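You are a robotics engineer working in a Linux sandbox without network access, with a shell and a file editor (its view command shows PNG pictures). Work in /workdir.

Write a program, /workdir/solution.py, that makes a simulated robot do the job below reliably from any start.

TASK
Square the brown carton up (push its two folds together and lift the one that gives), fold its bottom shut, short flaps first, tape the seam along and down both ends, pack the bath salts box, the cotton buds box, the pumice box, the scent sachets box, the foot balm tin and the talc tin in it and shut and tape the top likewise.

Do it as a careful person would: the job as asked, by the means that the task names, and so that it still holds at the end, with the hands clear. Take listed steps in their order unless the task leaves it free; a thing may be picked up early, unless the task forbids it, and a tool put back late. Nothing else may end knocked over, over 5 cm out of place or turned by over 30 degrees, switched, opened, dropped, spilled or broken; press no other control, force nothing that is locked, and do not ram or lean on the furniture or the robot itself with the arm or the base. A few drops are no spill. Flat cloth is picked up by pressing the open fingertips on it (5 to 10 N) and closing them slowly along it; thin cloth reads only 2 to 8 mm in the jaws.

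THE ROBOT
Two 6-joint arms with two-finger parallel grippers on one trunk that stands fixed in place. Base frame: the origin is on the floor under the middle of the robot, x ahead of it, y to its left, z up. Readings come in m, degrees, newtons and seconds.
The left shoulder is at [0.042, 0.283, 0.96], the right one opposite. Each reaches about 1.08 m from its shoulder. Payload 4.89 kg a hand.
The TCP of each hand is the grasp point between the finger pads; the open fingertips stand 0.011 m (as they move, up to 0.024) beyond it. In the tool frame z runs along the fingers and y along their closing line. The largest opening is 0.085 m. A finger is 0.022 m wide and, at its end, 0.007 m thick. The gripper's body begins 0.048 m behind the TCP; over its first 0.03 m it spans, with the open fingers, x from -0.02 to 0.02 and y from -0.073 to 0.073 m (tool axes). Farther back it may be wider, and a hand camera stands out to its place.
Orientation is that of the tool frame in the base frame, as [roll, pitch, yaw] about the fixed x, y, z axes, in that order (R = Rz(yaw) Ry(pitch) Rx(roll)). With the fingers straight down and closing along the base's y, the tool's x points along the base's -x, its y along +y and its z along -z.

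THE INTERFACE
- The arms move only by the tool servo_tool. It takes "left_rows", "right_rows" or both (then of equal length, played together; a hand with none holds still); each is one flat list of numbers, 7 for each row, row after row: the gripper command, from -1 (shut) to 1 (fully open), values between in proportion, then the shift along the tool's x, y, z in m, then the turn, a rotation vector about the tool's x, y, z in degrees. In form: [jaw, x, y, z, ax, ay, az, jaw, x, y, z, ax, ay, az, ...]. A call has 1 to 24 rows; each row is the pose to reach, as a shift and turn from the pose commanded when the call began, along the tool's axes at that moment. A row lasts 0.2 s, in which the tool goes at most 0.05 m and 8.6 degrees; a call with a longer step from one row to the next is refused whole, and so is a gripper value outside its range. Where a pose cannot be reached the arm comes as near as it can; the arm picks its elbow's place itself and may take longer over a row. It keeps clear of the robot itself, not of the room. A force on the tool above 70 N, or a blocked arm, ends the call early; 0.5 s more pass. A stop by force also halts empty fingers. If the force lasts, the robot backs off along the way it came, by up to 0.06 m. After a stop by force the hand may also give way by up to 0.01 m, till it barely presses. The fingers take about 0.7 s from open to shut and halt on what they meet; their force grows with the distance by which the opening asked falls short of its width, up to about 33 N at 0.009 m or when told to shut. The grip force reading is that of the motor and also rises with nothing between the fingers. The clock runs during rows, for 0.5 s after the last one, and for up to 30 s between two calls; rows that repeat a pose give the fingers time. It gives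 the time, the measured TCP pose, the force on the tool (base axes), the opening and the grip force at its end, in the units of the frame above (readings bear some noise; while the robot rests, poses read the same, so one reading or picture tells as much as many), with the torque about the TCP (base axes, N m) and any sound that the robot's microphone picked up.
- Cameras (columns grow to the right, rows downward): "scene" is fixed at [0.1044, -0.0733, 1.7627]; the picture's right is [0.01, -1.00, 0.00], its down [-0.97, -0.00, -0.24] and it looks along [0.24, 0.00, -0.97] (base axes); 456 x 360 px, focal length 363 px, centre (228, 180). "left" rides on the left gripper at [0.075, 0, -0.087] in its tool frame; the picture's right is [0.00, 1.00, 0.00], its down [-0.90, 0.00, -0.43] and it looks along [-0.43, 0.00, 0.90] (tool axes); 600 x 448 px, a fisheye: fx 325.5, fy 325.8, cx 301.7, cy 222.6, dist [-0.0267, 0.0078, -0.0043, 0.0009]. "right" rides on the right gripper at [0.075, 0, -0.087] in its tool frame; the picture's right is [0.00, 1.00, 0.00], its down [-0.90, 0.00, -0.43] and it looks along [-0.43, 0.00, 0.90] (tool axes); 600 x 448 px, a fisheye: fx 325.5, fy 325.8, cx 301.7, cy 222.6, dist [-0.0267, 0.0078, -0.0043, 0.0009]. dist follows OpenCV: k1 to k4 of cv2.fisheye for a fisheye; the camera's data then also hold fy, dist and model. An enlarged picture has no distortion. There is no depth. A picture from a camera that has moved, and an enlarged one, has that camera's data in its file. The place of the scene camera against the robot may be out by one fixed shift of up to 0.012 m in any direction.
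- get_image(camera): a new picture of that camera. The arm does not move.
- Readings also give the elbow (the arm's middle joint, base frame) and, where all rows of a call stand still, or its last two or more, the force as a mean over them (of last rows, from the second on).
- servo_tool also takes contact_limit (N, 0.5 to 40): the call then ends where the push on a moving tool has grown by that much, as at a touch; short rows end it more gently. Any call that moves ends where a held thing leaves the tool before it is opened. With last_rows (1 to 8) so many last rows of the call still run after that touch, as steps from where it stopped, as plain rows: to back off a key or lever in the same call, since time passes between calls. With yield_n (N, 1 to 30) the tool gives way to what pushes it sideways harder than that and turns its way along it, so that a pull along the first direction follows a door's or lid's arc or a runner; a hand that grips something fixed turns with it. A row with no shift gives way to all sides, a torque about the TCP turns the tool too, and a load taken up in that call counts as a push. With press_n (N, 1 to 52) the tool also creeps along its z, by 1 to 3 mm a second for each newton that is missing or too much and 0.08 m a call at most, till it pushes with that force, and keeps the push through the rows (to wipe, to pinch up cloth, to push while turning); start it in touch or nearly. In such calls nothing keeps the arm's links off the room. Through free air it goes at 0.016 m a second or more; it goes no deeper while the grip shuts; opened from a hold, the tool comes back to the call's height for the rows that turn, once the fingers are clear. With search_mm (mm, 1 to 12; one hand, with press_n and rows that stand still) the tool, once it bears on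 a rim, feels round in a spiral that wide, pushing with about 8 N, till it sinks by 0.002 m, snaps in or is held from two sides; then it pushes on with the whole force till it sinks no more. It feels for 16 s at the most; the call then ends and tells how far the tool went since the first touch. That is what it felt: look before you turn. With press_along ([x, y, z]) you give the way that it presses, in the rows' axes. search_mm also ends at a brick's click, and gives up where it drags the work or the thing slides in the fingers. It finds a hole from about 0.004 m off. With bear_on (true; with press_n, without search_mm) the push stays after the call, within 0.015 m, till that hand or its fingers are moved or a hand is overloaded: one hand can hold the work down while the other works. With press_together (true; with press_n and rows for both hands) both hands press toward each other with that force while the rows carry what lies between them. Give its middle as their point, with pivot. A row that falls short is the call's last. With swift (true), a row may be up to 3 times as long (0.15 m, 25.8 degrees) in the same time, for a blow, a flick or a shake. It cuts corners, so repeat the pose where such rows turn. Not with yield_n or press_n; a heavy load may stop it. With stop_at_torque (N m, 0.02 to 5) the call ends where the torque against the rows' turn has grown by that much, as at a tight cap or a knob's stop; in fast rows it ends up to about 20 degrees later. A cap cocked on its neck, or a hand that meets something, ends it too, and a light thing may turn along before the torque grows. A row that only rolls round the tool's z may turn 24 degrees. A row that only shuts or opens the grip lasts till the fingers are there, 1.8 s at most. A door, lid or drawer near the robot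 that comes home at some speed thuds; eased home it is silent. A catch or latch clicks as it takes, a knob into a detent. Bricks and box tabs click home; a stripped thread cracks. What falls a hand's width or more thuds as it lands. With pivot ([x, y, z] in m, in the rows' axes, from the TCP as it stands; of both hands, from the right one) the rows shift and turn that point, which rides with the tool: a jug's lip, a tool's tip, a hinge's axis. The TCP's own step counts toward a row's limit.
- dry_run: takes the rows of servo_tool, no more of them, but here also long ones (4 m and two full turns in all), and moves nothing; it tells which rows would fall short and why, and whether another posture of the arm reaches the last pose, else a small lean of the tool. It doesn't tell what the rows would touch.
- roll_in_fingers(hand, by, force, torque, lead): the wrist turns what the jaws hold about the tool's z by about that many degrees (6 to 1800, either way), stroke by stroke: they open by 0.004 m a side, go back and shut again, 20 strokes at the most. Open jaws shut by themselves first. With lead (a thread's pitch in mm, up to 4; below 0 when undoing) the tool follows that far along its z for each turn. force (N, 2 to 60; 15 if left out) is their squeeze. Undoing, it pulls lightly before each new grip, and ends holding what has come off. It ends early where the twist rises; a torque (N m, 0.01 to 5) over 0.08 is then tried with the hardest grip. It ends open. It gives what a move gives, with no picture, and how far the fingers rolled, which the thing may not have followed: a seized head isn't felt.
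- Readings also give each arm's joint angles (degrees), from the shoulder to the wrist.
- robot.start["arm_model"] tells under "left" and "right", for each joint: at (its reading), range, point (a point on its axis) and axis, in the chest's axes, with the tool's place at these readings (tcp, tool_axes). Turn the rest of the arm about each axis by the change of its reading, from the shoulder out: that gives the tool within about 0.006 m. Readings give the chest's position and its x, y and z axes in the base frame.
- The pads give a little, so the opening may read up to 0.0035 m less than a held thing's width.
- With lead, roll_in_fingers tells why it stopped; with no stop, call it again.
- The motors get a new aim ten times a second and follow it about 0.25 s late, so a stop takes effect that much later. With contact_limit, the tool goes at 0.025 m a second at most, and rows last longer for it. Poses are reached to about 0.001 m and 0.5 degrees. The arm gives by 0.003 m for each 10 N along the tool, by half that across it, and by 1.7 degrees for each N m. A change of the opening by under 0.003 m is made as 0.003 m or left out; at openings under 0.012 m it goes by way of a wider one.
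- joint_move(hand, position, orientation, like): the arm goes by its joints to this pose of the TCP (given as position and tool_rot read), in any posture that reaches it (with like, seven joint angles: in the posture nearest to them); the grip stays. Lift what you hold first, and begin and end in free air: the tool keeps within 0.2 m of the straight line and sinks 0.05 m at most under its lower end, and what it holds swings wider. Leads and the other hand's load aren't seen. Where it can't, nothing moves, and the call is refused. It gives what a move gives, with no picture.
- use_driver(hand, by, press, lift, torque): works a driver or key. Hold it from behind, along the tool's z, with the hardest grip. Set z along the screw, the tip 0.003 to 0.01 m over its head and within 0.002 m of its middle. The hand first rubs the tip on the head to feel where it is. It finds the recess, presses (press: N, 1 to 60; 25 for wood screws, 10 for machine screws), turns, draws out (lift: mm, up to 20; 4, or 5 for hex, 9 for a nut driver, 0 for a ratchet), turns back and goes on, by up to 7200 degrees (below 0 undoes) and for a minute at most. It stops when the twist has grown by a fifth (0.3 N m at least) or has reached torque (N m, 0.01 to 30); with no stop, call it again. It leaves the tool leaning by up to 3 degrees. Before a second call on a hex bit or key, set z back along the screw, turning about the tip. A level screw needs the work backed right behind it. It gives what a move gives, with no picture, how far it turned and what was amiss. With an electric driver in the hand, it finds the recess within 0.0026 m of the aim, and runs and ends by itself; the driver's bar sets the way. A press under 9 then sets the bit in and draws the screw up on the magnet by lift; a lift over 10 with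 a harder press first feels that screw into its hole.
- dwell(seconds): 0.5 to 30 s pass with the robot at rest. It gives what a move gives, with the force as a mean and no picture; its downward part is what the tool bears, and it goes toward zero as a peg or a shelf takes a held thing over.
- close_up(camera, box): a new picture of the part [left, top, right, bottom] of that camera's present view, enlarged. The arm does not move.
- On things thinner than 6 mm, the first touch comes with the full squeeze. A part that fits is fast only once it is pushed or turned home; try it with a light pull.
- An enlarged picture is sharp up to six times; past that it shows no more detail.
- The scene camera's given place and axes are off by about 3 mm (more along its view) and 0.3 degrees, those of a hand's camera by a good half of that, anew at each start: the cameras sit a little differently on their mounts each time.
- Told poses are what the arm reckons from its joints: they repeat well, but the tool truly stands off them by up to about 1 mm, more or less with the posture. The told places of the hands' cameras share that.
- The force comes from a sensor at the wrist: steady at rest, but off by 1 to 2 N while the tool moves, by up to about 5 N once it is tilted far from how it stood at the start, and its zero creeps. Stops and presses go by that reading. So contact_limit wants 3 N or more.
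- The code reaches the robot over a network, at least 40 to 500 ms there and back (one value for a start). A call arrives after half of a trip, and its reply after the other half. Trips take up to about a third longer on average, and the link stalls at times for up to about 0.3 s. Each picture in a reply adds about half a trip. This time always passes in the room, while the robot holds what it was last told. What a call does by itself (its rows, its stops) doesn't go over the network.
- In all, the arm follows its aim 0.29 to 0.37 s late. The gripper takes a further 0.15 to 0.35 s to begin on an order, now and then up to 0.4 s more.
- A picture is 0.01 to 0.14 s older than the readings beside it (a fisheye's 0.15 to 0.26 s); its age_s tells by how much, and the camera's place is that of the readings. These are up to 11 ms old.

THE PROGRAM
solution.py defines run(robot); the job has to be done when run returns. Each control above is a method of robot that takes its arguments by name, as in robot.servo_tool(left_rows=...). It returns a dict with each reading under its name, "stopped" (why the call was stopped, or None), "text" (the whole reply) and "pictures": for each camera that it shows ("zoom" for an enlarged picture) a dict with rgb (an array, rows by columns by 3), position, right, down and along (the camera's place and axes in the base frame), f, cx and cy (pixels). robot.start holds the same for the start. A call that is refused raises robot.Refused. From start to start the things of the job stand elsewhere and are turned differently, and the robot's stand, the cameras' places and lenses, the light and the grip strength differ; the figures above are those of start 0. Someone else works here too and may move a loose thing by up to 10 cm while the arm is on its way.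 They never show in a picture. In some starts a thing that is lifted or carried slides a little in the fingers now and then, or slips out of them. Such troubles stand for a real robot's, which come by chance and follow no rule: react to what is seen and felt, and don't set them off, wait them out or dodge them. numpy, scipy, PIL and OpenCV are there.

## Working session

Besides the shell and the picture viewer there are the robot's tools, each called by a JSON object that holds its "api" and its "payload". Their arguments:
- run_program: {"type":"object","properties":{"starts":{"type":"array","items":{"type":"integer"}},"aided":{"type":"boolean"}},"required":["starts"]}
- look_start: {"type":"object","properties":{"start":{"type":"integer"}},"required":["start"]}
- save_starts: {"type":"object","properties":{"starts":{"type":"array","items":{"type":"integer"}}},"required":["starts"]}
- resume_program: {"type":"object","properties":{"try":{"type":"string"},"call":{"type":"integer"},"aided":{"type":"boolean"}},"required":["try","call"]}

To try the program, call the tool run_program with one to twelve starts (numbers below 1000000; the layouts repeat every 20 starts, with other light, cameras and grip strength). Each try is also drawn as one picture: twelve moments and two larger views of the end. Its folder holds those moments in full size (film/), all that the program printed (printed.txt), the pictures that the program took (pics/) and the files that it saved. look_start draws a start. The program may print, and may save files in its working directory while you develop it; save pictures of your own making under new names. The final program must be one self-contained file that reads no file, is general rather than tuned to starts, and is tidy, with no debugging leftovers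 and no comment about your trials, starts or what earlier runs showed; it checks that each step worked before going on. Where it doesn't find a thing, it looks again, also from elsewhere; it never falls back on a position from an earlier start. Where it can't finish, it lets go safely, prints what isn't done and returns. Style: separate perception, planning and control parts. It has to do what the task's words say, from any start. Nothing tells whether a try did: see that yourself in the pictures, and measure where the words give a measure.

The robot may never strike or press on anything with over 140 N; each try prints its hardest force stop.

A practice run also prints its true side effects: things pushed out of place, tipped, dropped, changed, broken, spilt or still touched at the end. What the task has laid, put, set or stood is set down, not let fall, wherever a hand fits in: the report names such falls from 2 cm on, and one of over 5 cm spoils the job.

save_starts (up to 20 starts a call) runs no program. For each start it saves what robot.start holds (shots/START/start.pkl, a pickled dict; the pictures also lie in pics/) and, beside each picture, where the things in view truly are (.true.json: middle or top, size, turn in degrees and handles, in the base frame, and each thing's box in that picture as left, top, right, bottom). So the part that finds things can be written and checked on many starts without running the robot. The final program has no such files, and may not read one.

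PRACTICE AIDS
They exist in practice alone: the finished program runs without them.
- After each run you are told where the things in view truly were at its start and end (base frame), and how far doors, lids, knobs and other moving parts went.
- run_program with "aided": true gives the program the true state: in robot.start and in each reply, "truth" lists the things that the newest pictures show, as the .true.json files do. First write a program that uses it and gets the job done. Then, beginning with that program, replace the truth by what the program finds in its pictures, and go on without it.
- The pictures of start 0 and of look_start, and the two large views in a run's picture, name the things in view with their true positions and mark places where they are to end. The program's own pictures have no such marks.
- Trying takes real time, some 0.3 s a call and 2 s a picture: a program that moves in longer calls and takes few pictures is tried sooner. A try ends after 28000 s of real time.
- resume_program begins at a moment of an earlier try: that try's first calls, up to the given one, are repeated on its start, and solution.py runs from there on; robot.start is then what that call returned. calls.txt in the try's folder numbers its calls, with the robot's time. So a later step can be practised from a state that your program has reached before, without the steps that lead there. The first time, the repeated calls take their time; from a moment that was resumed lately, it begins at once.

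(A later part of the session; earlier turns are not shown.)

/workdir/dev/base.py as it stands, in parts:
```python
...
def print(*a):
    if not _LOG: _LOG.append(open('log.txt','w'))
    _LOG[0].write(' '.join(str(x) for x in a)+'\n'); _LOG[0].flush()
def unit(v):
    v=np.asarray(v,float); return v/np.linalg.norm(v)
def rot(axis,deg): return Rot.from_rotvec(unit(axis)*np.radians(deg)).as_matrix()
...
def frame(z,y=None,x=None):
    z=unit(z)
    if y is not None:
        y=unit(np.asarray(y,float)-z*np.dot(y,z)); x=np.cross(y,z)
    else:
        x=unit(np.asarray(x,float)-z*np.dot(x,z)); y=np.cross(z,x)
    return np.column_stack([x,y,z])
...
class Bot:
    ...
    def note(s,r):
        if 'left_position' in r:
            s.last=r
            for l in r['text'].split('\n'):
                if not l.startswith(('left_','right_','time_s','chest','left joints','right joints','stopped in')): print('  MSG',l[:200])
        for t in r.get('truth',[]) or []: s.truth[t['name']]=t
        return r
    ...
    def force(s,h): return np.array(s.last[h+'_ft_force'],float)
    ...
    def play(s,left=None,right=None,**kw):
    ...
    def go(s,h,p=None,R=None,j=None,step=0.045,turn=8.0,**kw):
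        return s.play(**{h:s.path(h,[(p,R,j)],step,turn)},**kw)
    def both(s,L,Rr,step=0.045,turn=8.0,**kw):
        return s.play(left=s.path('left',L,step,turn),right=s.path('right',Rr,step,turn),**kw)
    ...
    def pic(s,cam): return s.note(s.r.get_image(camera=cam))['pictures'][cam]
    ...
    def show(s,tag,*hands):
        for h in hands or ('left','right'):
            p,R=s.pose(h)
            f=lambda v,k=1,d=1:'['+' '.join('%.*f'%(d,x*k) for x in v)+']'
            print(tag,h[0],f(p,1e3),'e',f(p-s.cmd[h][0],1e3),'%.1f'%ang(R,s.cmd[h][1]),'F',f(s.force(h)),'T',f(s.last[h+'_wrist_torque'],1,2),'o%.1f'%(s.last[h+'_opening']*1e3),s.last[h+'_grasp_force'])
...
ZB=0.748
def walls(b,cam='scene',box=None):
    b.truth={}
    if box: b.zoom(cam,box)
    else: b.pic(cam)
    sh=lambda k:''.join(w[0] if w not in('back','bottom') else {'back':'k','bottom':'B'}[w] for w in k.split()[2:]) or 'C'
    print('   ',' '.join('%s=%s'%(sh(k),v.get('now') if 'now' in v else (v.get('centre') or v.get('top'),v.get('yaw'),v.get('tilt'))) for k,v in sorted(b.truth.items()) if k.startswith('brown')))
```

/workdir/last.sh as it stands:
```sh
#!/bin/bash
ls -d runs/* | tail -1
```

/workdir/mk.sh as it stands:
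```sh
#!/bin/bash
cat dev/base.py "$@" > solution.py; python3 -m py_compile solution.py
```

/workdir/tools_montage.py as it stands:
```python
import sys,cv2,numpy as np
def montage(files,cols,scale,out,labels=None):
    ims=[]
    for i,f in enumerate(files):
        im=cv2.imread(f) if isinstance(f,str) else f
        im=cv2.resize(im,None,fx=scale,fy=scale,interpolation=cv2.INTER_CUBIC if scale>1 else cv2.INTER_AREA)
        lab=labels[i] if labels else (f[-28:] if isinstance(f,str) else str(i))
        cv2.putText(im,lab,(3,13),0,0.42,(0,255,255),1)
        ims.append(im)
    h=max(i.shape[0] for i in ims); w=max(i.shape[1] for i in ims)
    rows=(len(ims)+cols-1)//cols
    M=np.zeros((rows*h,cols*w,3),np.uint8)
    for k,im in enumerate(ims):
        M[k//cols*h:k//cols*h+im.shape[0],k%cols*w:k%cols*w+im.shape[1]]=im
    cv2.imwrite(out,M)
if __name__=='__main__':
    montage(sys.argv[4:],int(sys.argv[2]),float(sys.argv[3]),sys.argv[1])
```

View /workdir/tmp/m.png

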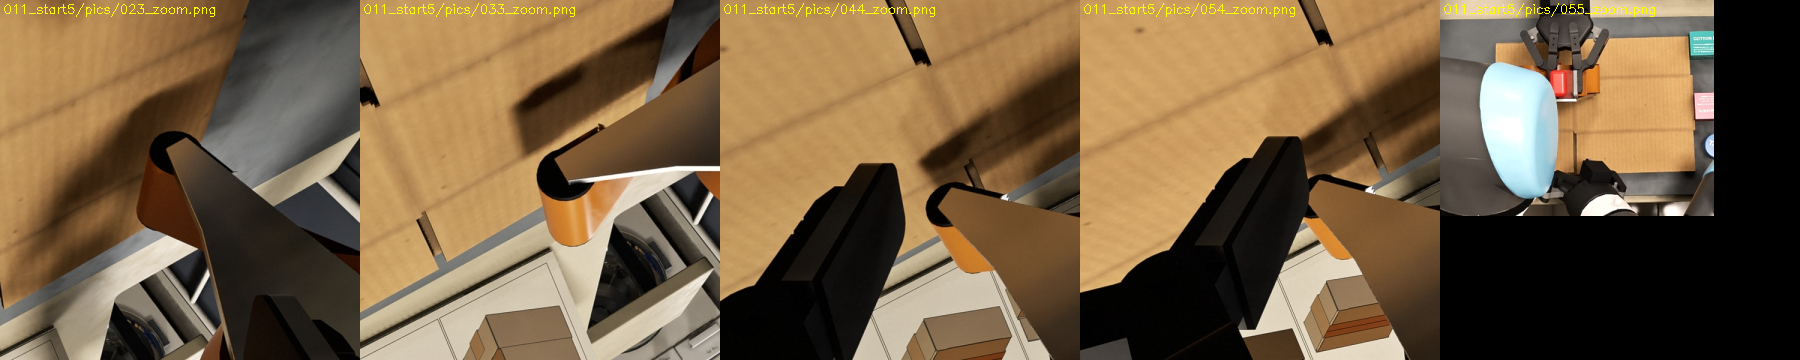

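```bash
cd /workdir
cat > dev/sq.py <<'E'
def tipl(j): return 0.011+0.013*np.sqrt(max(0,1-((j+1)/2)**2.2)) if j<1 else 0.011
def square5(b,robot):
    c=np.array([0.444,0.254,ZB])
    RL=frame(-Z,x=Y); RR=frame(-Z,x=-Y)
    j=0.2; tip=0.0206
    b.both([(c+[0,0.19,0.12],RL,j)],[(c+[0,-0.11,0.1],RR,j),(c+[0,-0.11,0.045],RR,j)])
    b.go('right',c+[0,-0.11,0.02],contact_limit=4)
    b.go('right',b.cmd['right'][0]-0.0025*Z,step=0.001); b.show('press','right')
    b.go('right',b.cmd['right'][0]+0.03*Y,step=0.006); b.show('drag','right')
    b.go('right',b.cmd['right'][0]+0.03*Z); walls(b)
    c=np.array(b.truth['brown carton']['centre'])*[1,1,0]+ZB*Z
    S=c+[0,0.11,0]; Hb=c+[0,-0.11,0.003]; M=c+[0,-0.26,0]
    h=tip+0.0015
    b.both([(S+[0,0.022,0.06],RL),(S+[0,0.022,h],)],[(M+[0,-0.022,0.06],),(M+[0,-0.022,h],)])
    b.both([(S+[0,0.0075,h],RL)],[(M+[0,-0.0075,h],RR)],step=0.005); b.show('push')
    def poses(a,bb,pre):
        ar,br=np.radians([a,bb])
        ps=Hb+[0,0.22*np.cos(ar),0.22*np.sin(ar)]; pm=Hb+[0,-0.15*np.cos(br),0.15*np.sin(br)]
        d=unit(ps-pm); t=0.003*np.sin(np.radians(a+bb)/2)
        R1=rot(X,-max(0,bb-70))@RL; R2=rot(X,max(0,a-70))@RR
        return (ps+d*(t-pre)+R1@np.array([0.011,0,-tip+0.0025]),R1,j),(pm-d*(t-pre)+R2@np.array([0.011,0,-tip+0.0015]),R2,j)
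    def through(keys):
        keys=np.array(keys,float); L=[];Rr=[]
        for k0,k1 in zip(keys[:-1],keys[1:]):
            n=int(np.ceil(max(abs(k1[0]-k0[0])/2,abs(k1[1]-k0[1])/3)))
            for i in range(1,n+1):
                l,r=poses(*(k0+(k1-k0)*i/n)); L.append(l); Rr.append(r)
        b.play(left=L,right=Rr); b.show('a%d b%d'%tuple(keys[-1][:2]))
    through([(2,0,.0035),(10,0,.003),(22,0,.001),(30,5,0.001),(33,20,0.001),(35,40,0.001),(38,52,0.001),(42,68,.001),(45,85,.001),(46,89,.001)]); walls(b)
    through([(46,89,.001),(38,70,.001),(20,70,.001),(6,72,.001),(3,66,0)]); 
    b.both([(b.cmd['left'][0]+[0,0.015,0],),(b.cmd['left'][0]+[0,0.015,0.12],)],[(b.cmd['right'][0]+[0,-0.04,0],),(b.cmd['right'][0]+[0,-0.06,0.03],)],step=0.01); walls(b)
def quarter(b,robot,c,a,half,h0,h1,sign,tau=52,j=0.3,squeeze=0.0025):
    """a: axis to left hand; c: centre xy on board; rotation by sign*90 about a"""
    tip=0.0198; t=np.radians(tau)
    def pose(side,phi,gap,dz=0,lift=True):
        f=np.radians(phi); Q=rot(a,sign*(phi-45)); n=a*side
        back=n*np.cos(t)+Q@Z*np.sin(t); x=unit(n-back*np.dot(n,back)); R=frame(-back,x=x)
        h=h0*np.cos(f)+h1*np.sin(f)+dz
        return (c+h*Z+n*(half+gap)+0.011*x+back*tip,R,j)
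    b.both([pose(1,0,0.035,0.08),pose(1,0,0.035)],[pose(-1,0,0.045,0.08),pose(-1,0,0.045)]); b.show('q ready')
    f0={h:b.force(h) for h in ('left','right')}
    def rel(tag): print(tag,b.force('left')-f0['left'],b.force('right')-f0['right'])
    b.both([pose(1,0,0.0)],[pose(-1,0,0.0)],step=0.005); rel('touch')
    b.both([pose(1,0,-squeeze)],[pose(-1,0,-squeeze)],step=0.002); rel('squeeze'); walls(b)
    ph=np.arange(0,91,5); dz=[0.008]*len(ph)
    b.play(left=[pose(1,p,-squeeze,d) for p,d in zip(ph,dz)],right=[pose(-1,p,-squeeze,d) for p,d in zip(ph,dz)]); rel('turned'); walls(b)
    b.both([pose(1,90,-squeeze,0)],[pose(-1,90,-squeeze,0)],step=0.002); rel('down')
    b.both([pose(1,90,0.03)],[pose(-1,90,0.03)],step=0.005); walls(b)
    b.both([pose(1,90,0.05,0.1)],[pose(-1,90,0.05,0.1)])
def centre(b):
    T=b.truth; g=lambda n:np.array(T[n]['centre']) if n in T else None
    for p,q in (('brown carton left wall','brown carton right wall'),('brown carton','brown carton back wall')):
        if g(p) is not None and g(q) is not None: return (g(p)+g(q))/2
E
cat > dev/e7.py <<'E'
def run(robot):
    b=Bot(robot)
    square5(b,robot)
    b.pic('left'); b.pic('right')
    c=centre(b); print('centre',c); c[2]=ZB
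    quarter(b,robot,c,Y,0.113,0.076,0.127,1)
    b.pic('left'); b.pic('right'); b.pic('scene')
    for k,v in b.truth.items():
        if k.startswith('brown'): print(v)
E
./mk.sh dev/sq.py dev/e7.py
```

```text
(no output)
```

{"api": "run_program", "payload": {"starts": [5], "aided": true}}

```text
start 5: the program ran to its end; ended at 52 s after 30 calls; force stops 0; side effects: none; picture: runs/012_start5/film.png
truly, at the start (base frame, m): brown carton middle [0.444, 0.254, 0.75], turned -90.0 degrees; bath salts box middle [0.525, -0.189, 0.766], turned -170.0 degrees; brown carton inside top [0.4, 0.255, 0.826], turned -90.0 degrees; cotton buds box middle [0.557, -0.069, 0.764], turned -90.0 degrees; pumice box middle [0.43, -0.219, 0.762], turned 6.0 degrees; scent sachets box middle [0.437, -0.064, 0.763], turned 82.0 degrees; foot balm tin middle [0.399, -0.153, 0.763], turned 80.0 degrees; talc tin middle [0.367, -0.079, 0.767], turned -113.0 degrees; red tape gun middle [0.458, 0.516, 0.777], turned -2.0 degrees; brown carton left top flap middle [0.53, 0.289, 0.756], turned to 0.0 degrees (shut 90.0, open 0.0); brown carton front top flap middle [0.533, 0.254, 0.75], turned to 0.0 degrees (shut 90.0, open 0.0); brown carton right top flap middle [0.528, 0.069, 0.752], turned to -0.0 degrees (shut 90.0, open 0.0); carton leaflet middle [0.771, 0.047, 0.873], turned -97.0 degrees; brown carton left wall middle [0.445, 0.29, 0.756], turned to 2.0 degrees (shut 90.0, open 0.0); brown carton right wall middle [0.443, 0.069, 0.752], turned to 2.0 degrees (shut 90.0, open 0.0); brown carton back top flap middle [0.532, 0.104, 0.759], turned to 0.0 degrees (shut 90.0, open 0.0)
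truly, at the end (base frame, m): brown carton middle [0.322, 0.272, 0.874], turned -83.0 degrees; bath salts box middle [0.525, -0.189, 0.766], turned -170.0 degrees; brown carton inside top [0.398, 0.281, 0.919], turned -83.0 degrees; cotton buds box middle [0.557, -0.069, 0.764], turned -90.0 degrees; pumice box middle [0.43, -0.219, 0.762], turned 6.0 degrees; scent sachets box middle [0.437, -0.064, 0.763], turned 82.0 degrees; foot balm tin middle [0.399, -0.153, 0.763], turned 80.0 degrees; talc tin middle [0.367, -0.079, 0.767], turned -113.0 degrees; brown carton right bottom flap middle [0.411, 0.15, 0.959], turned to -0.0 degrees (shut 90.0, open 0.0); brown carton left bottom flap middle [0.386, 0.371, 0.959], turned to 0.6 degrees (shut 90.0, open 0.0); brown carton right wall middle [0.411, 0.15, 0.874], turned to 74.5 degrees (shut 90.0, open 0.0); brown carton back bottom flap middle [0.474, 0.25, 0.963], turned to 0.0 degrees (shut 90.0, open 0.0); brown carton left wall middle [0.386, 0.372, 0.874], turned to 74.5 degrees (shut 90.0, open 0.0); brown carton front bottom flap middle [0.322, 0.272, 0.963], turned to 0.0 degrees (shut 90.0, open 0.0); brown carton back wall middle [0.474, 0.25, 0.874], turned to 105.5 degrees (shut 90.0, open 0.0); brown carton right top flap middle [0.411, 0.15, 0.79], turned to -0.0 degrees (shut 90.0, open 0.0)
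truly, parts that move: brown carton left top flap turns from 90 (shut) to 0 (open) degrees: 0 at the start, 0 to 0 on the way, 0 at the end; brown carton front top flap turns from 90 (shut) to 0 (open) degrees: 0 at the start, 0 to 0 on the way, 0 at the end; brown carton right top flap turns from 90 (shut) to 0 (open) degrees: -0 at the start, -0 to -0 on the way, -0 at the end; brown carton left wall turns from 90 (shut) to 0 (open) degrees: 2 at the start, 2 to 135 on the way, 74.5 at the end; brown carton right wall turns from 90 (shut) to 0 (open) degrees: 2 at the start, 2 to 135 on the way, 74.5 at the end; brown carton back top flap turns from 90 (shut) to 0 (open) degrees: 0 at the start, 0 to 0 on the way, 0 at the end; brown carton back wall turns from 90 (shut) to 0 (open) degrees: 178 at the start, 45 to 178 on the way, 105.5 at the end; brown carton back bottom flap turns from 90 (shut) to 0 (open) degrees: 0 at the start, 0 to 0 on the way, 0 at the end
```

```bash
cd /workdir; cat > lg.sh <<'E'
#!/bin/bash
d=${1:-$(./last.sh)}; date; cat $d/log.txt | sed 's/i=(.*None)//; s/ T \[[^o]*o/ o/; s/ e \[[^F]*F/ F/; s/[a-z][Bt]f=-\?0.[0-3] *//g; s/STOP stopped in row/STOP/; s/: the force on the tool changed.*//' | cut -c1-${2:-220}
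E
chmod +x lg.sh; ./lg.sh; d=$(./last.sh); python3 tools_montage.py tmp/m.png 4 0.7 $(ls $d/pics/*scene.png | tail -8)
```

```text
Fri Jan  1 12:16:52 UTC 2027
STOP 1 (right hand)
press r [443.4 143.7 780.9] F [-1.1 -1.4 7.0] o51.5 0.5
drag r [444.5 173.2 781.2] F [0.2 -4.2 7.6] o51.5 1.4
    C=([0.446, 0.283, 0.75], -91.0, 0) kw=178.0  rw=2.0
push l [445.8 402.9 771.3] F [-1.4 11.3 0.6] o51.5 0.4
push r [447.2 11.8 769.7] F [1.1 -11.9 1.4] o51.5 0.7
a46 b89 l [446.9 344.8 925.1] F [-0.8 4.8 1.7] o51.3 0.0
a46 b89 r [446.4 156.6 919.5] F [0.9 -5.2 -0.7] o51.3 0.5
    C=([0.445, 0.254, 0.831], -90.0, 48) kw=45.0  lw=135.0 rw=135.0
a3 b66 l [446.1 405.5 781.4] F [-0.4 3.9 0.0] o51.3 0.4
a3 b66 r [446.5 100.1 910.3] F [0.4 -2.1 4.0] o51.5 1.0
    C=([0.445, 0.281, 0.75], -90.0, 0) kw=111.8  lw=68.2 rw=68.2
centre [0.445  0.253  0.8215]
  MSG left hand out of reach, approached as far as the arm can: row 9 (row 9: joint 6 at its end (1 is at the shoulder); short by 0.02 m and 1.0 degrees)
q ready l [441.5 420.6 891.3] F [-1.6 -0.9 -0.6] o55.2 0.1
q ready r [439.3 74.7 870.5] F [0.0 0.3 1.2] o55.2 0.2
touch [-1.3  9.3  1.4] [ 1.6 -8.8  2.9]
squeeze [-2.9 16.   1. ] [  2.3 -14.3   3.2]
    kw=102.5 lw=77.5 rw=77.5
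turned [ 0.5 10.6  0.7] [ 0.3 -7.5 -2. ]
    C=([0.319, 0.266, 0.935], -86.0, 89) kw=100.4  lw=79.6 rw=79.6
down [ 1.1 10.9  1. ] [ 0.3 -6.9 -1.8]
    C=([0.322, 0.272, 0.874], -83.0, 90) kw=105.5  lBf=0.6 lw=74.5 rw=74.5
{'name': 'brown carton', 'centre': [0.322, 0.272, 0.874], 'size': [0.22, 0.101, 0.004], 'yaw': -83.0, 'tilt': 90, 'foot_top_z': [0.824, 0.925]}
{'name': 'brown carton inside', 'top': [0.398, 0.281, 0.919], 'size': [0.208, 0.138], 'yaw': -83.0}
{'name': 'brown carton right bottom flap', 'centre': [0.411, 0.15, 0.959], 'handles': [[0.387, 0.153, 0.989]], 'moves': 'turns', 'axis': [-0.99, 0.15, 0.0], 'pivot': [0.411, 0.15, 0.921], 'now': -0.0, 'shut_open': [90.0,
{'name': 'brown carton left bottom flap', 'centre': [0.386, 0.371, 0.959], 'handles': [[0.409, 0.367, 0.989]], 'moves': 'turns', 'axis': [0.99, -0.15, 0.0], 'pivot': [0.386, 0.372, 0.921], 'now': 0.6, 'shut_open': [90.0,
{'name': 'brown carton right wall', 'centre': [0.411, 0.15, 0.874], 'moves': 'turns', 'axis': [0.0, 0.0, 1.0], 'pivot': [0.337, 0.163, 0.874], 'now': 74.5, 'shut_open': [90.0, 0.0]}
{'name': 'brown carton left wall', 'centre': [0.386, 0.372, 0.874], 'moves': 'turns', 'axis': [0.0, 0.0, 1.0], 'pivot': [0.46, 0.359, 0.874], 'now': 74.5, 'shut_open': [90.0, 0.0]}
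{'name': 'brown carton right top flap', 'centre': [0.411, 0.15, 0.79], 'handles': [[0.411, 0.15, 0.76]], 'moves': 'turns', 'axis': [0.99, -0.15, 0.0], 'pivot': [0.411, 0.15, 0.828], 'now': -0.0, 'shut_open': [90.0, 0.0]}
{'name': 'brown carton back bottom flap', 'centre': [0.474, 0.25, 0.963], 'handles': [[0.478, 0.214, 0.993]], 'moves': 'turns', 'axis': [0.12, -0.99, 0.0], 'pivot': [0.474, 0.25, 0.925], 'now': 0.0, 'shut_open': [90.0, 0
{'name': 'brown carton back wall', 'centre': [0.474, 0.25, 0.874], 'moves': 'turns', 'axis': [0.0, 0.0, 1.0], 'pivot': [0.485, 0.14, 0.874], 'now': 105.5, 'shut_open': [90.0, 0.0]}
{'name': 'brown carton left top flap', 'centre': [0.386, 0.372, 0.79], 'handles': [[0.386, 0.372, 0.76]], 'moves': 'turns', 'axis': [-0.99, 0.15, 0.0], 'pivot': [0.386, 0.372, 0.828], 'now': 0.0, 'shut_open': [90.0, 0.0]
{'name': 'brown carton front bottom flap', 'centre': [0.322, 0.272, 0.963], 'handles': [[0.318, 0.307, 0.993]], 'moves': 'turns', 'axis': [-0.12, 0.99, 0.0], 'pivot': [0.322, 0.272, 0.925], 'now': 0.0, 'shut_open': [90.0
```

View /workdir/tmp/m.png

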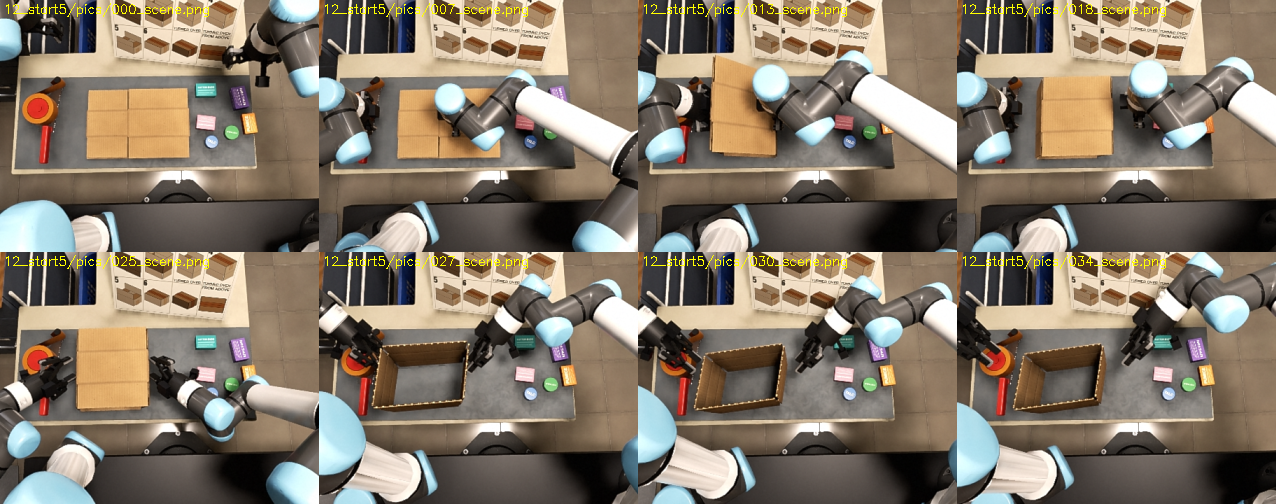

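```bash
cd /workdir
cat > dev/fl.py <<'E'
def T(b,n): return b.truth['brown carton '+n]
def flap_pose(piv,out,beta,lever,lean,j,tip,gap=0.0,cam=1):
    be=np.radians(beta); d=Z*np.cos(be)-out*np.sin(be); n=out*np.cos(be)+Z*np.sin(be)
    l=np.radians(lean); back=Z*np.cos(l)+out*np.sin(l); x=out*np.cos(l)-Z*np.sin(l)
    return (piv+d*lever+n*(0.0015+gap+0.011*abs(np.dot(x,n)))+back*tip,frame(-back,x=x*cam),j)
def flaps(b,names):
    c=(np.array(T(b,names[0])['pivot'])+T(b,names[1])['pivot'])/2; res=[]
    for n in names:
        p=np.array(T(b,n)['pivot']); o=unit(np.cross(T(b,n)['axis'],Z)); o*=np.sign(np.dot(o,p-c)); res.append((p,o))
    return res
def lookall(b):
    T0=dict(b.truth); walls(b); T0.update(b.truth); b.truth=T0
E
cat > dev/e8.py <<'E'
def run(robot):
    b=Bot(robot); j=0.0; tip=0.0215
    (pl,ol),(pr,orr)=flaps(b,['left bottom flap','right bottom flap'])
    P=lambda be,gap=0,lev=0.062:(flap_pose(pl,ol,be,lev,25,j,tip,gap),flap_pose(pr,orr,be,lev,25,j,tip,gap))
    l,r=P(0,0.02); b.both([l],[r]); b.show('ready'); b.note(robot.dwell(seconds=0.5)); f0=[b.force('left'),b.force('right')]
    def arc(b0,b1):
        s=np.linspace(b0,b1,int(abs(b1-b0)/5)+1)
        b.play(left=[P(x)[0] for x in s],right=[P(x)[1] for x in s]); b.note(robot.dwell(seconds=0.5)); print(b1,b.force('left')-f0[0],b.force('right')-f0[1]); lookall(b)
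    for b0,b1 in [(0,15),(15,35),(35,60),(60,90),(90,115),(115,135),(135,150)]: arc(b0,b1)
    b.pic('left')
    arc(150,100); arc(100,60)
    b.both([(b.cmd['left'][0]+0.08*Z+0.03*ol,)],[(b.cmd['right'][0]+0.08*Z+0.03*orr,)]); lookall(b)
E
./mk.sh dev/fl.py dev/e8.py; tail -2 runs/012_start5/calls.txt
```

```text
29 51.9 s get_image
30 52.1 s get_image
```

{"api": "resume_program", "payload": {"try": "012_start5", "call": 30, "aided": true}}

```text
start 5: the program crashed; ended at 75 s after 21 calls; force stops 2, the hardest at 94 N; side effects: gift carton left bottom is still touched; gift carton right bottom is still touched; picture: runs/013_start5/film.png
truly, at the start (base frame, m): brown carton middle [0.444, 0.254, 0.75], turned -90.0 degrees; bath salts box middle [0.525, -0.189, 0.766], turned -170.0 degrees; brown carton inside top [0.4, 0.255, 0.826], turned -90.0 degrees; cotton buds box middle [0.557, -0.069, 0.764], turned -90.0 degrees; pumice box middle [0.43, -0.219, 0.762], turned 6.0 degrees; scent sachets box middle [0.437, -0.064, 0.763], turned 82.0 degrees; foot balm tin middle [0.399, -0.153, 0.763], turned 80.0 degrees; talc tin middle [0.367, -0.079, 0.767], turned -113.0 degrees; red tape gun middle [0.458, 0.516, 0.777], turned -2.0 degrees; brown carton left top flap middle [0.53, 0.289, 0.756], turned to 0.0 degrees (shut 90.0, open 0.0); brown carton front top flap middle [0.533, 0.254, 0.75], turned to 0.0 degrees (shut 90.0, open 0.0); brown carton right top flap middle [0.528, 0.069, 0.752], turned to -0.0 degrees (shut 90.0, open 0.0); carton leaflet middle [0.771, 0.047, 0.873], turned -97.0 degrees; brown carton left wall middle [0.445, 0.29, 0.756], turned to 2.0 degrees (shut 90.0, open 0.0); brown carton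 right wall middle [0.443, 0.069, 0.752], turned to 2.0 degrees (shut 90.0, open 0.0); brown carton back top flap middle [0.532, 0.104, 0.759], turned to 0.0 degrees (shut 90.0, open 0.0)
truly, at the end (base frame, m): brown carton middle [0.329, 0.266, 0.874], turned -83.0 degrees; bath salts box middle [0.525, -0.189, 0.766], turned -170.0 degrees; brown carton inside top [0.405, 0.275, 0.919], turned -83.0 degrees; cotton buds box middle [0.557, -0.069, 0.764], turned -90.0 degrees; pumice box middle [0.43, -0.219, 0.762], turned 6.0 degrees; scent sachets box middle [0.437, -0.064, 0.763], turned 82.0 degrees; foot balm tin middle [0.399, -0.153, 0.763], turned 80.0 degrees; talc tin middle [0.367, -0.079, 0.767], turned -113.0 degrees; brown carton left bottom flap middle [0.393, 0.339, 0.931], turned to 74.7 degrees (shut 90.0, open 0.0); brown carton right bottom flap middle [0.419, 0.191, 0.931], turned to 74.2 degrees (shut 90.0, open 0.0); brown carton left wall middle [0.393, 0.376, 0.874], turned to 82.4 degrees (shut 90.0, open 0.0); brown carton right wall middle [0.418, 0.154, 0.874], turned to 82.4 degrees (shut 90.0, open 0.0); brown carton back bottom flap middle [0.497, 0.266, 0.96], turned to -22.5 degrees (shut 90.0, open 0.0); brown carton front bottom flap middle [0.314, 0.264, 0.96], turned to -23.5 degrees (shut 90.0, open 0.0); brown carton back wall middle [0.482, 0.264, 0.874], turned to 97.6 degrees (shut 90.0, open 0.0); brown carton left top flap middle [0.393, 0.376, 0.789], turned to 0.0 degrees (shut 90.0, open 0.0)
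truly, parts that move: brown carton left top flap turns from 90 (shut) to 0 (open) degrees: 0 at the start, 0 to 0 on the way, 0 at the end; brown carton front top flap turns from 90 (shut) to 0 (open) degrees: 0 at the start, 0 to 0 on the way, 0 at the end; brown carton right top flap turns from 90 (shut) to 0 (open) degrees: -0 at the start, -0 to -0 on the way, -0 at the end; brown carton left wall turns from 90 (shut) to 0 (open) degrees: 2 at the start, 2 to 135 on the way, 82.4 at the end; brown carton right wall turns from 90 (shut) to 0 (open) degrees: 2 at the start, 2 to 135 on the way, 82.4 at the end; brown carton back top flap turns from 90 (shut) to 0 (open) degrees: 0 at the start, 0 to 0 on the way, 0 at the end; brown carton back wall turns from 90 (shut) to 0 (open) degrees: 178 at the start, 45 to 178 on the way, 97.6 at the end; brown carton back bottom flap turns from 90 (shut) to 0 (open) degrees: 0 at the start, -32.3 to 0 on the way, -22.5 at the end
Traceback (most recent call last):
  File "solution.py", line 116, in run
    for b0,b1 in [(0,15),(15,35),(35,60),(60,90),(90,115),(115,135),(135,150)]: arc(b0,b1)
                                                                                ~~~^^^^^^^
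  File "solution.py", line 115, in arc
    b.play(left=[P(x)[0] for x in s],right=[P(x)[1] for x in s]); b.note(robot.dwell(seconds=0.5)); print(b1,b.force('left')-f0[0],b.force('right')-f0[1]); lookall(b)
    ~~~~~~^^^^^^^^^^^^^^^^^^^^^^^^^^^^^^^^^^^^^^^^^^^^^^^^^^^^^^
  File "solution.py", line 51, in play
    r=s.note(s.r.servo_tool(**{h+'_rows':s.rows(h,v) for h,v in part.items()},**kw))
             ~~~~~~~~~~~~~~^^^^^^^^^^^^^^^^^^^^^^^^^^^^^^^^^^^^^^^^^^^^^^^^^^^^^^^^
Refused: row 1 steps farther than a row can; nothing moved
```

```bash
cd /workdir; ./lg.sh; d=$(./last.sh); python3 tools_montage.py tmp/m.png 4 0.7 $(ls $d/pics/*scene.png | tail -8)
```

```text
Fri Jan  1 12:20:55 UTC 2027
  MSG taken
ready l [392.3 412.2 1001.9] F [0.0 0.9 0.7] o42.3 0.0
ready r [405.0 109.8 1002.9] F [0.4 -0.2 0.7] o42.3 0.0
15 [-0.8  5.6 -0.8] [ 0.1 -5.3 -0.6]
    C=([0.323, 0.272, 0.876], -83.0, 90) kBf=-1.6 kw=105.5 fBf=-1.5  lBf=14.7 lw=74.5 rBf=14.8 rw=74.5
35 [0.2 7.5 0.2] [-1.1 -7.1  0.4]
    C=([0.322, 0.271, 0.874], -82.0, 90) kBf=-7.7 kw=105.6 fBf=-7.8  lBf=33.7 lw=74.4 rBf=33.6 rw=74.4
60 [ 2.4 11.9  6.4] [ -3.6 -10.7   6.8]
    C=([0.322, 0.27, 0.874], -82.0, 90) kBf=-19.4 kw=105.0 fBf=-19.7  lBf=56.9 lw=75.0 rBf=56.5 rw=75.0
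90 [ 5.1 14.4 39.5] [ -5.7 -16.1  32.7]
    C=([0.325, 0.269, 0.874], -83.0, 90) kBf=-32.3 kw=103.4 fBf=-33.8  lBf=70.5 lw=76.5 rBf=69.8 rw=76.5
  MSG stops so far: 1, the hardest at 82 N
STOP 6 (left hand): the force on the tool passed its limit a
  MSG stops so far: 1, the hardest at 82 N
115 [2.2 5.5 6.4] [-4.1 -4.8  6.6]
    C=([0.327, 0.268, 0.874], -83.0, 90) kBf=-24.7 kw=100.0 fBf=-25.8  lBf=71.3 lw=80.0 rBf=70.6 rw=80.0
  MSG stops so far: 2, the hardest at 94 N
STOP 3 (left hand): the force on the tool passed its limit a
  MSG stops so far: 2, the hardest at 94 N
135 [1.4 4.9 7.9] [-3.2 -6.3  7.3]
    C=([0.329, 0.266, 0.874], -83.0, 90) kBf=-22.6 kw=97.6 fBf=-23.6  lBf=74.7 lw=82.4 rBf=74.2 rw=82.4
```

View /workdir/tmp/m.png

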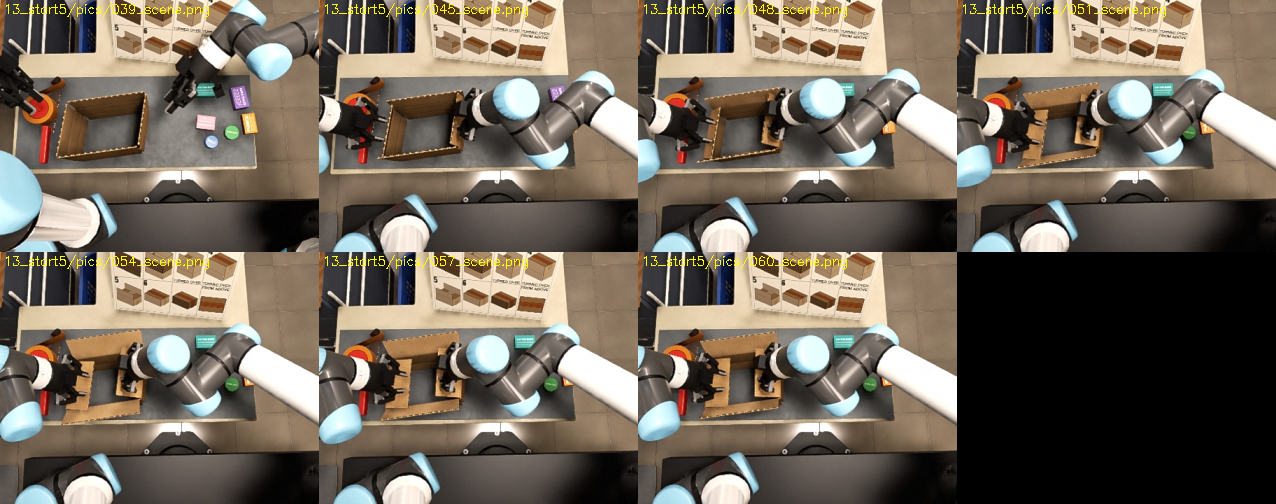

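```bash
cd /workdir
cat > dev/e8.py <<'E'
def run(robot):
    b=Bot(robot); j=0.4; tip=0.0187
    (pl,ol),(pr,orr)=flaps(b,['left bottom flap','right bottom flap'])
    e=unit(pl-pr)
    def P(be,k=1,gap=0,lev=0.062):
        o=unit(ol*(1-k)+e*k)
        return flap_pose(pl,o,be,lev,25,j,tip,gap),flap_pose(pr,-o,be,lev,25,j,tip,gap)
    l,r=P(0,0,0.02); b.both([l],[r]); b.note(robot.dwell(seconds=0.5)); f0=[b.force('left'),b.force('right')]
    def arc(b0,b1,k0=1,k1=1):
        n=max(4,int(abs(b1-b0)/5)+1); s=list(zip(np.linspace(b0,b1,n),np.linspace(k0,k1,n)))
        r=b.play(left=[P(*x)[0] for x in s],right=[P(*x)[1] for x in s]); b.note(robot.dwell(seconds=0.5)); print(b1,b.force('left')-f0[0],b.force('right')-f0[1]); lookall(b)
        return not r['stopped'] and np.linalg.norm(b.force('left')-f0[0])<25
    arc(0,3,0,0); arc(3,6,0,1)
    for b0,b1 in [(6,15),(15,35),(35,60),(60,80),(80,95),(95,115),(115,130),(130,142)]:
        if not arc(b0,b1): break
    arc(b1,90); arc(90,60)
    b.both([(b.cmd['left'][0]+0.08*Z+0.03*ol,)],[(b.cmd['right'][0]+0.08*Z+0.03*orr,)],step=0.02); lookall(b)
E
./mk.sh dev/fl.py dev/e8.py
```

```text
(no output)
```

{"api": "resume_program", "payload": {"try": "012_start5", "call": 30, "aided": true}}

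```text
start 5: the program ran to its end; ended at 97 s after 40 calls; force stops 0; side effects: none; picture: runs/014_start5/film.png
truly, at the start (base frame, m): brown carton middle [0.444, 0.254, 0.75], turned -90.0 degrees; bath salts box middle [0.525, -0.189, 0.766], turned -170.0 degrees; brown carton inside top [0.4, 0.255, 0.826], turned -90.0 degrees; cotton buds box middle [0.557, -0.069, 0.764], turned -90.0 degrees; pumice box middle [0.43, -0.219, 0.762], turned 6.0 degrees; scent sachets box middle [0.437, -0.064, 0.763], turned 82.0 degrees; foot balm tin middle [0.399, -0.153, 0.763], turned 80.0 degrees; talc tin middle [0.367, -0.079, 0.767], turned -113.0 degrees; red tape gun middle [0.458, 0.516, 0.777], turned -2.0 degrees; brown carton left top flap middle [0.53, 0.289, 0.756], turned to 0.0 degrees (shut 90.0, open 0.0); brown carton front top flap middle [0.533, 0.254, 0.75], turned to 0.0 degrees (shut 90.0, open 0.0); brown carton right top flap middle [0.528, 0.069, 0.752], turned to -0.0 degrees (shut 90.0, open 0.0); carton leaflet middle [0.771, 0.047, 0.873], turned -97.0 degrees; brown carton left wall middle [0.445, 0.29, 0.756], turned to 2.0 degrees (shut 90.0, open 0.0); brown carton right wall middle [0.443, 0.069, 0.752], turned to 2.0 degrees (shut 90.0, open 0.0); brown carton back top flap middle [0.532, 0.104, 0.759], turned to 0.0 degrees (shut 90.0, open 0.0)
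truly, at the end (base frame, m): brown carton middle [0.323, 0.25, 0.874], turned -82.0 degrees; brown carton inside top [0.399, 0.261, 0.919], turned -82.0 degrees; cotton buds box middle [0.557, -0.069, 0.764], turned -90.0 degrees; pumice box middle [0.43, -0.219, 0.762], turned 6.0 degrees; scent sachets box middle [0.437, -0.064, 0.763], turned 82.0 degrees; brown carton right bottom flap middle [0.41, 0.185, 0.928], turned to 79.7 degrees (shut 90.0, open 0.0); brown carton left bottom flap middle [0.388, 0.332, 0.926], turned to 82.6 degrees (shut 90.0, open 0.0); brown carton front bottom flap middle [0.323, 0.25, 0.963], turned to 0.0 degrees (shut 90.0, open 0.0); brown carton back bottom flap middle [0.476, 0.267, 0.963], turned to 0.0 degrees (shut 90.0, open 0.0); brown carton left wall middle [0.384, 0.369, 0.874], turned to 88.1 degrees (shut 90.0, open 0.0); brown carton right wall middle [0.414, 0.148, 0.874], turned to 88.1 degrees (shut 90.0, open 0.0); brown carton back wall middle [0.476, 0.267, 0.874], turned to 91.9 degrees (shut 90.0, open 0.0); brown carton left top flap middle [0.384, 0.369, 0.79], turned to 0.0 degrees (shut 90.0, open 0.0); brown carton right top flap middle [0.414, 0.148, 0.79], turned to -0.0 degrees (shut 90.0, open 0.0); brown carton front top flap middle [0.323, 0.251, 0.786], turned to 0.7 degrees (shut 90.0, open 0.0); brown carton back top flap middle [0.475, 0.267, 0.786], turned to 0.5 degrees (shut 90.0, open 0.0)
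truly, parts that move: brown carton left top flap turns from 90 (shut) to 0 (open) degrees: 0 at the start, 0 to 0 on the way, 0 at the end; brown carton front top flap turns from 90 (shut) to 0 (open) degrees: 0 at the start, 0 to 1 on the way, 0.7 at the end; brown carton right top flap turns from 90 (shut) to 0 (open) degrees: -0 at the start, -0 to -0 on the way, -0 at the end; brown carton left wall turns from 90 (shut) to 0 (open) degrees: 2 at the start, 2 to 88.8 on the way, 88.1 at the end; brown carton right wall turns from 90 (shut) to 0 (open) degrees: 2 at the start, 2 to 88.8 on the way, 88.1 at the end; brown carton back top flap turns from 90 (shut) to 0 (open) degrees: 0 at the start, 0 to 0.5 on the way, 0.5 at the end; brown carton right bottom flap turns from 90 (shut) to 0 (open) degrees: -0 at the start, -0 to 139.4 on the way, 79.7 at the end; brown carton left bottom flap turns from 90 (shut) to 0 (open) degrees: 0.6 at the start, 0.6 to 144.4 on the way, 82.6 at the end
```

```bash
cd /workdir; ./lg.sh; d=$(./last.sh); python3 tools_montage.py tmp/m.png 4 0.6 $(ls $d/pics/*scene.png | tail -4)
```

```text
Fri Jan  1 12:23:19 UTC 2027
  MSG taken
3 [-0.6  0.7 -0.4] [-0.3 -0.7 -0.1]
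    C=([0.323, 0.272, 0.874], -83.0, 90) kw=105.6 ftf=1.0  lBf=3.1 lw=74.4 rBf=2.8 rw=74.4
6 [-0.6  1.6 -0.7] [ 0.3 -1.1 -0.8]
    C=([0.322, 0.252, 0.875], -83.0, 90) kw=91.2 lBf=5.7 lw=88.8 rBf=6.1 rw=88.8
15 [-1.1  4.1 -1.1] [ 0.4 -3.7  0. ]
    C=([0.322, 0.253, 0.876], -83.0, 90) kw=91.2 lBf=14.4 lw=88.8 rBf=14.6 rw=88.8
35 [-1.7  3.5  0.2] [ 0.6 -2.7  1.5]
    C=([0.323, 0.25, 0.874], -83.0, 90) kw=91.2 lBf=32.7 lw=88.8 rBf=36.3 rw=88.8
60 [-1.4  2.2  0.9] [ 1.4 -0.4  2.9]
    C=([0.323, 0.25, 0.874], -83.0, 90) kw=91.2 lBf=58.5 lw=88.8 rBf=60.7 rw=88.8
80 [-0.2  0.6  3.3] [ 0.3 -1.9  3. ]
    C=([0.323, 0.25, 0.874], -83.0, 90) kw=91.3 lBf=78.7 lw=88.7 rBf=79.8 rw=88.7
95 [-0.7  1.6  3.3] [ 0.1 -0.1  3.2]
    C=([0.323, 0.25, 0.874], -83.0, 90) kw=91.3 lBf=94.4 lw=88.7 rBf=93.6 rw=88.7
115 [-0.6 -0.2  3.3] [-0.7  0.5  3.7]
    C=([0.323, 0.25, 0.874], -83.0, 90) kw=91.3 ftf=0.9  lBf=115.8 lw=88.7 rBf=112.6 rw=88.7
130 [-0.3 -1.4  2.7] [-0.3  1.1  3.3]
    C=([0.323, 0.25, 0.874], -83.0, 90) kw=91.3 ftf=0.9  lBf=131.9 lw=88.7 rBf=127.4 rw=88.7
142 [-0.3 -2.7  1.4] [-1.2  2.3  2.1]
    C=([0.323, 0.25, 0.874], -83.0, 90) kw=91.3 ftf=0.7  lBf=144.4 lw=88.7 rBf=139.4 rw=88.7
90 [-0.6 -0.2 -1. ] [-0.1  0.2  0.6]
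    C=([0.323, 0.25, 0.874], -82.0, 90) ktf=0.5 kw=91.9 lBf=91.0 lw=88.1 rBf=90.1 rw=88.1
60 [-0.6 -0.6 -1. ] [-0.5  0.5  0. ]
    C=([0.323, 0.25, 0.874], -82.0, 90) ktf=0.5 kw=91.9 lBf=82.6 lw=88.1 rBf=79.7 rw=88.1
    C=([0.323, 0.25, 0.874], -82.0, 90) ktf=0.5 kw=91.9 ftf=0.7  lBf=82.6 lw=88.1 rBf=79.7 rw=88.1
```

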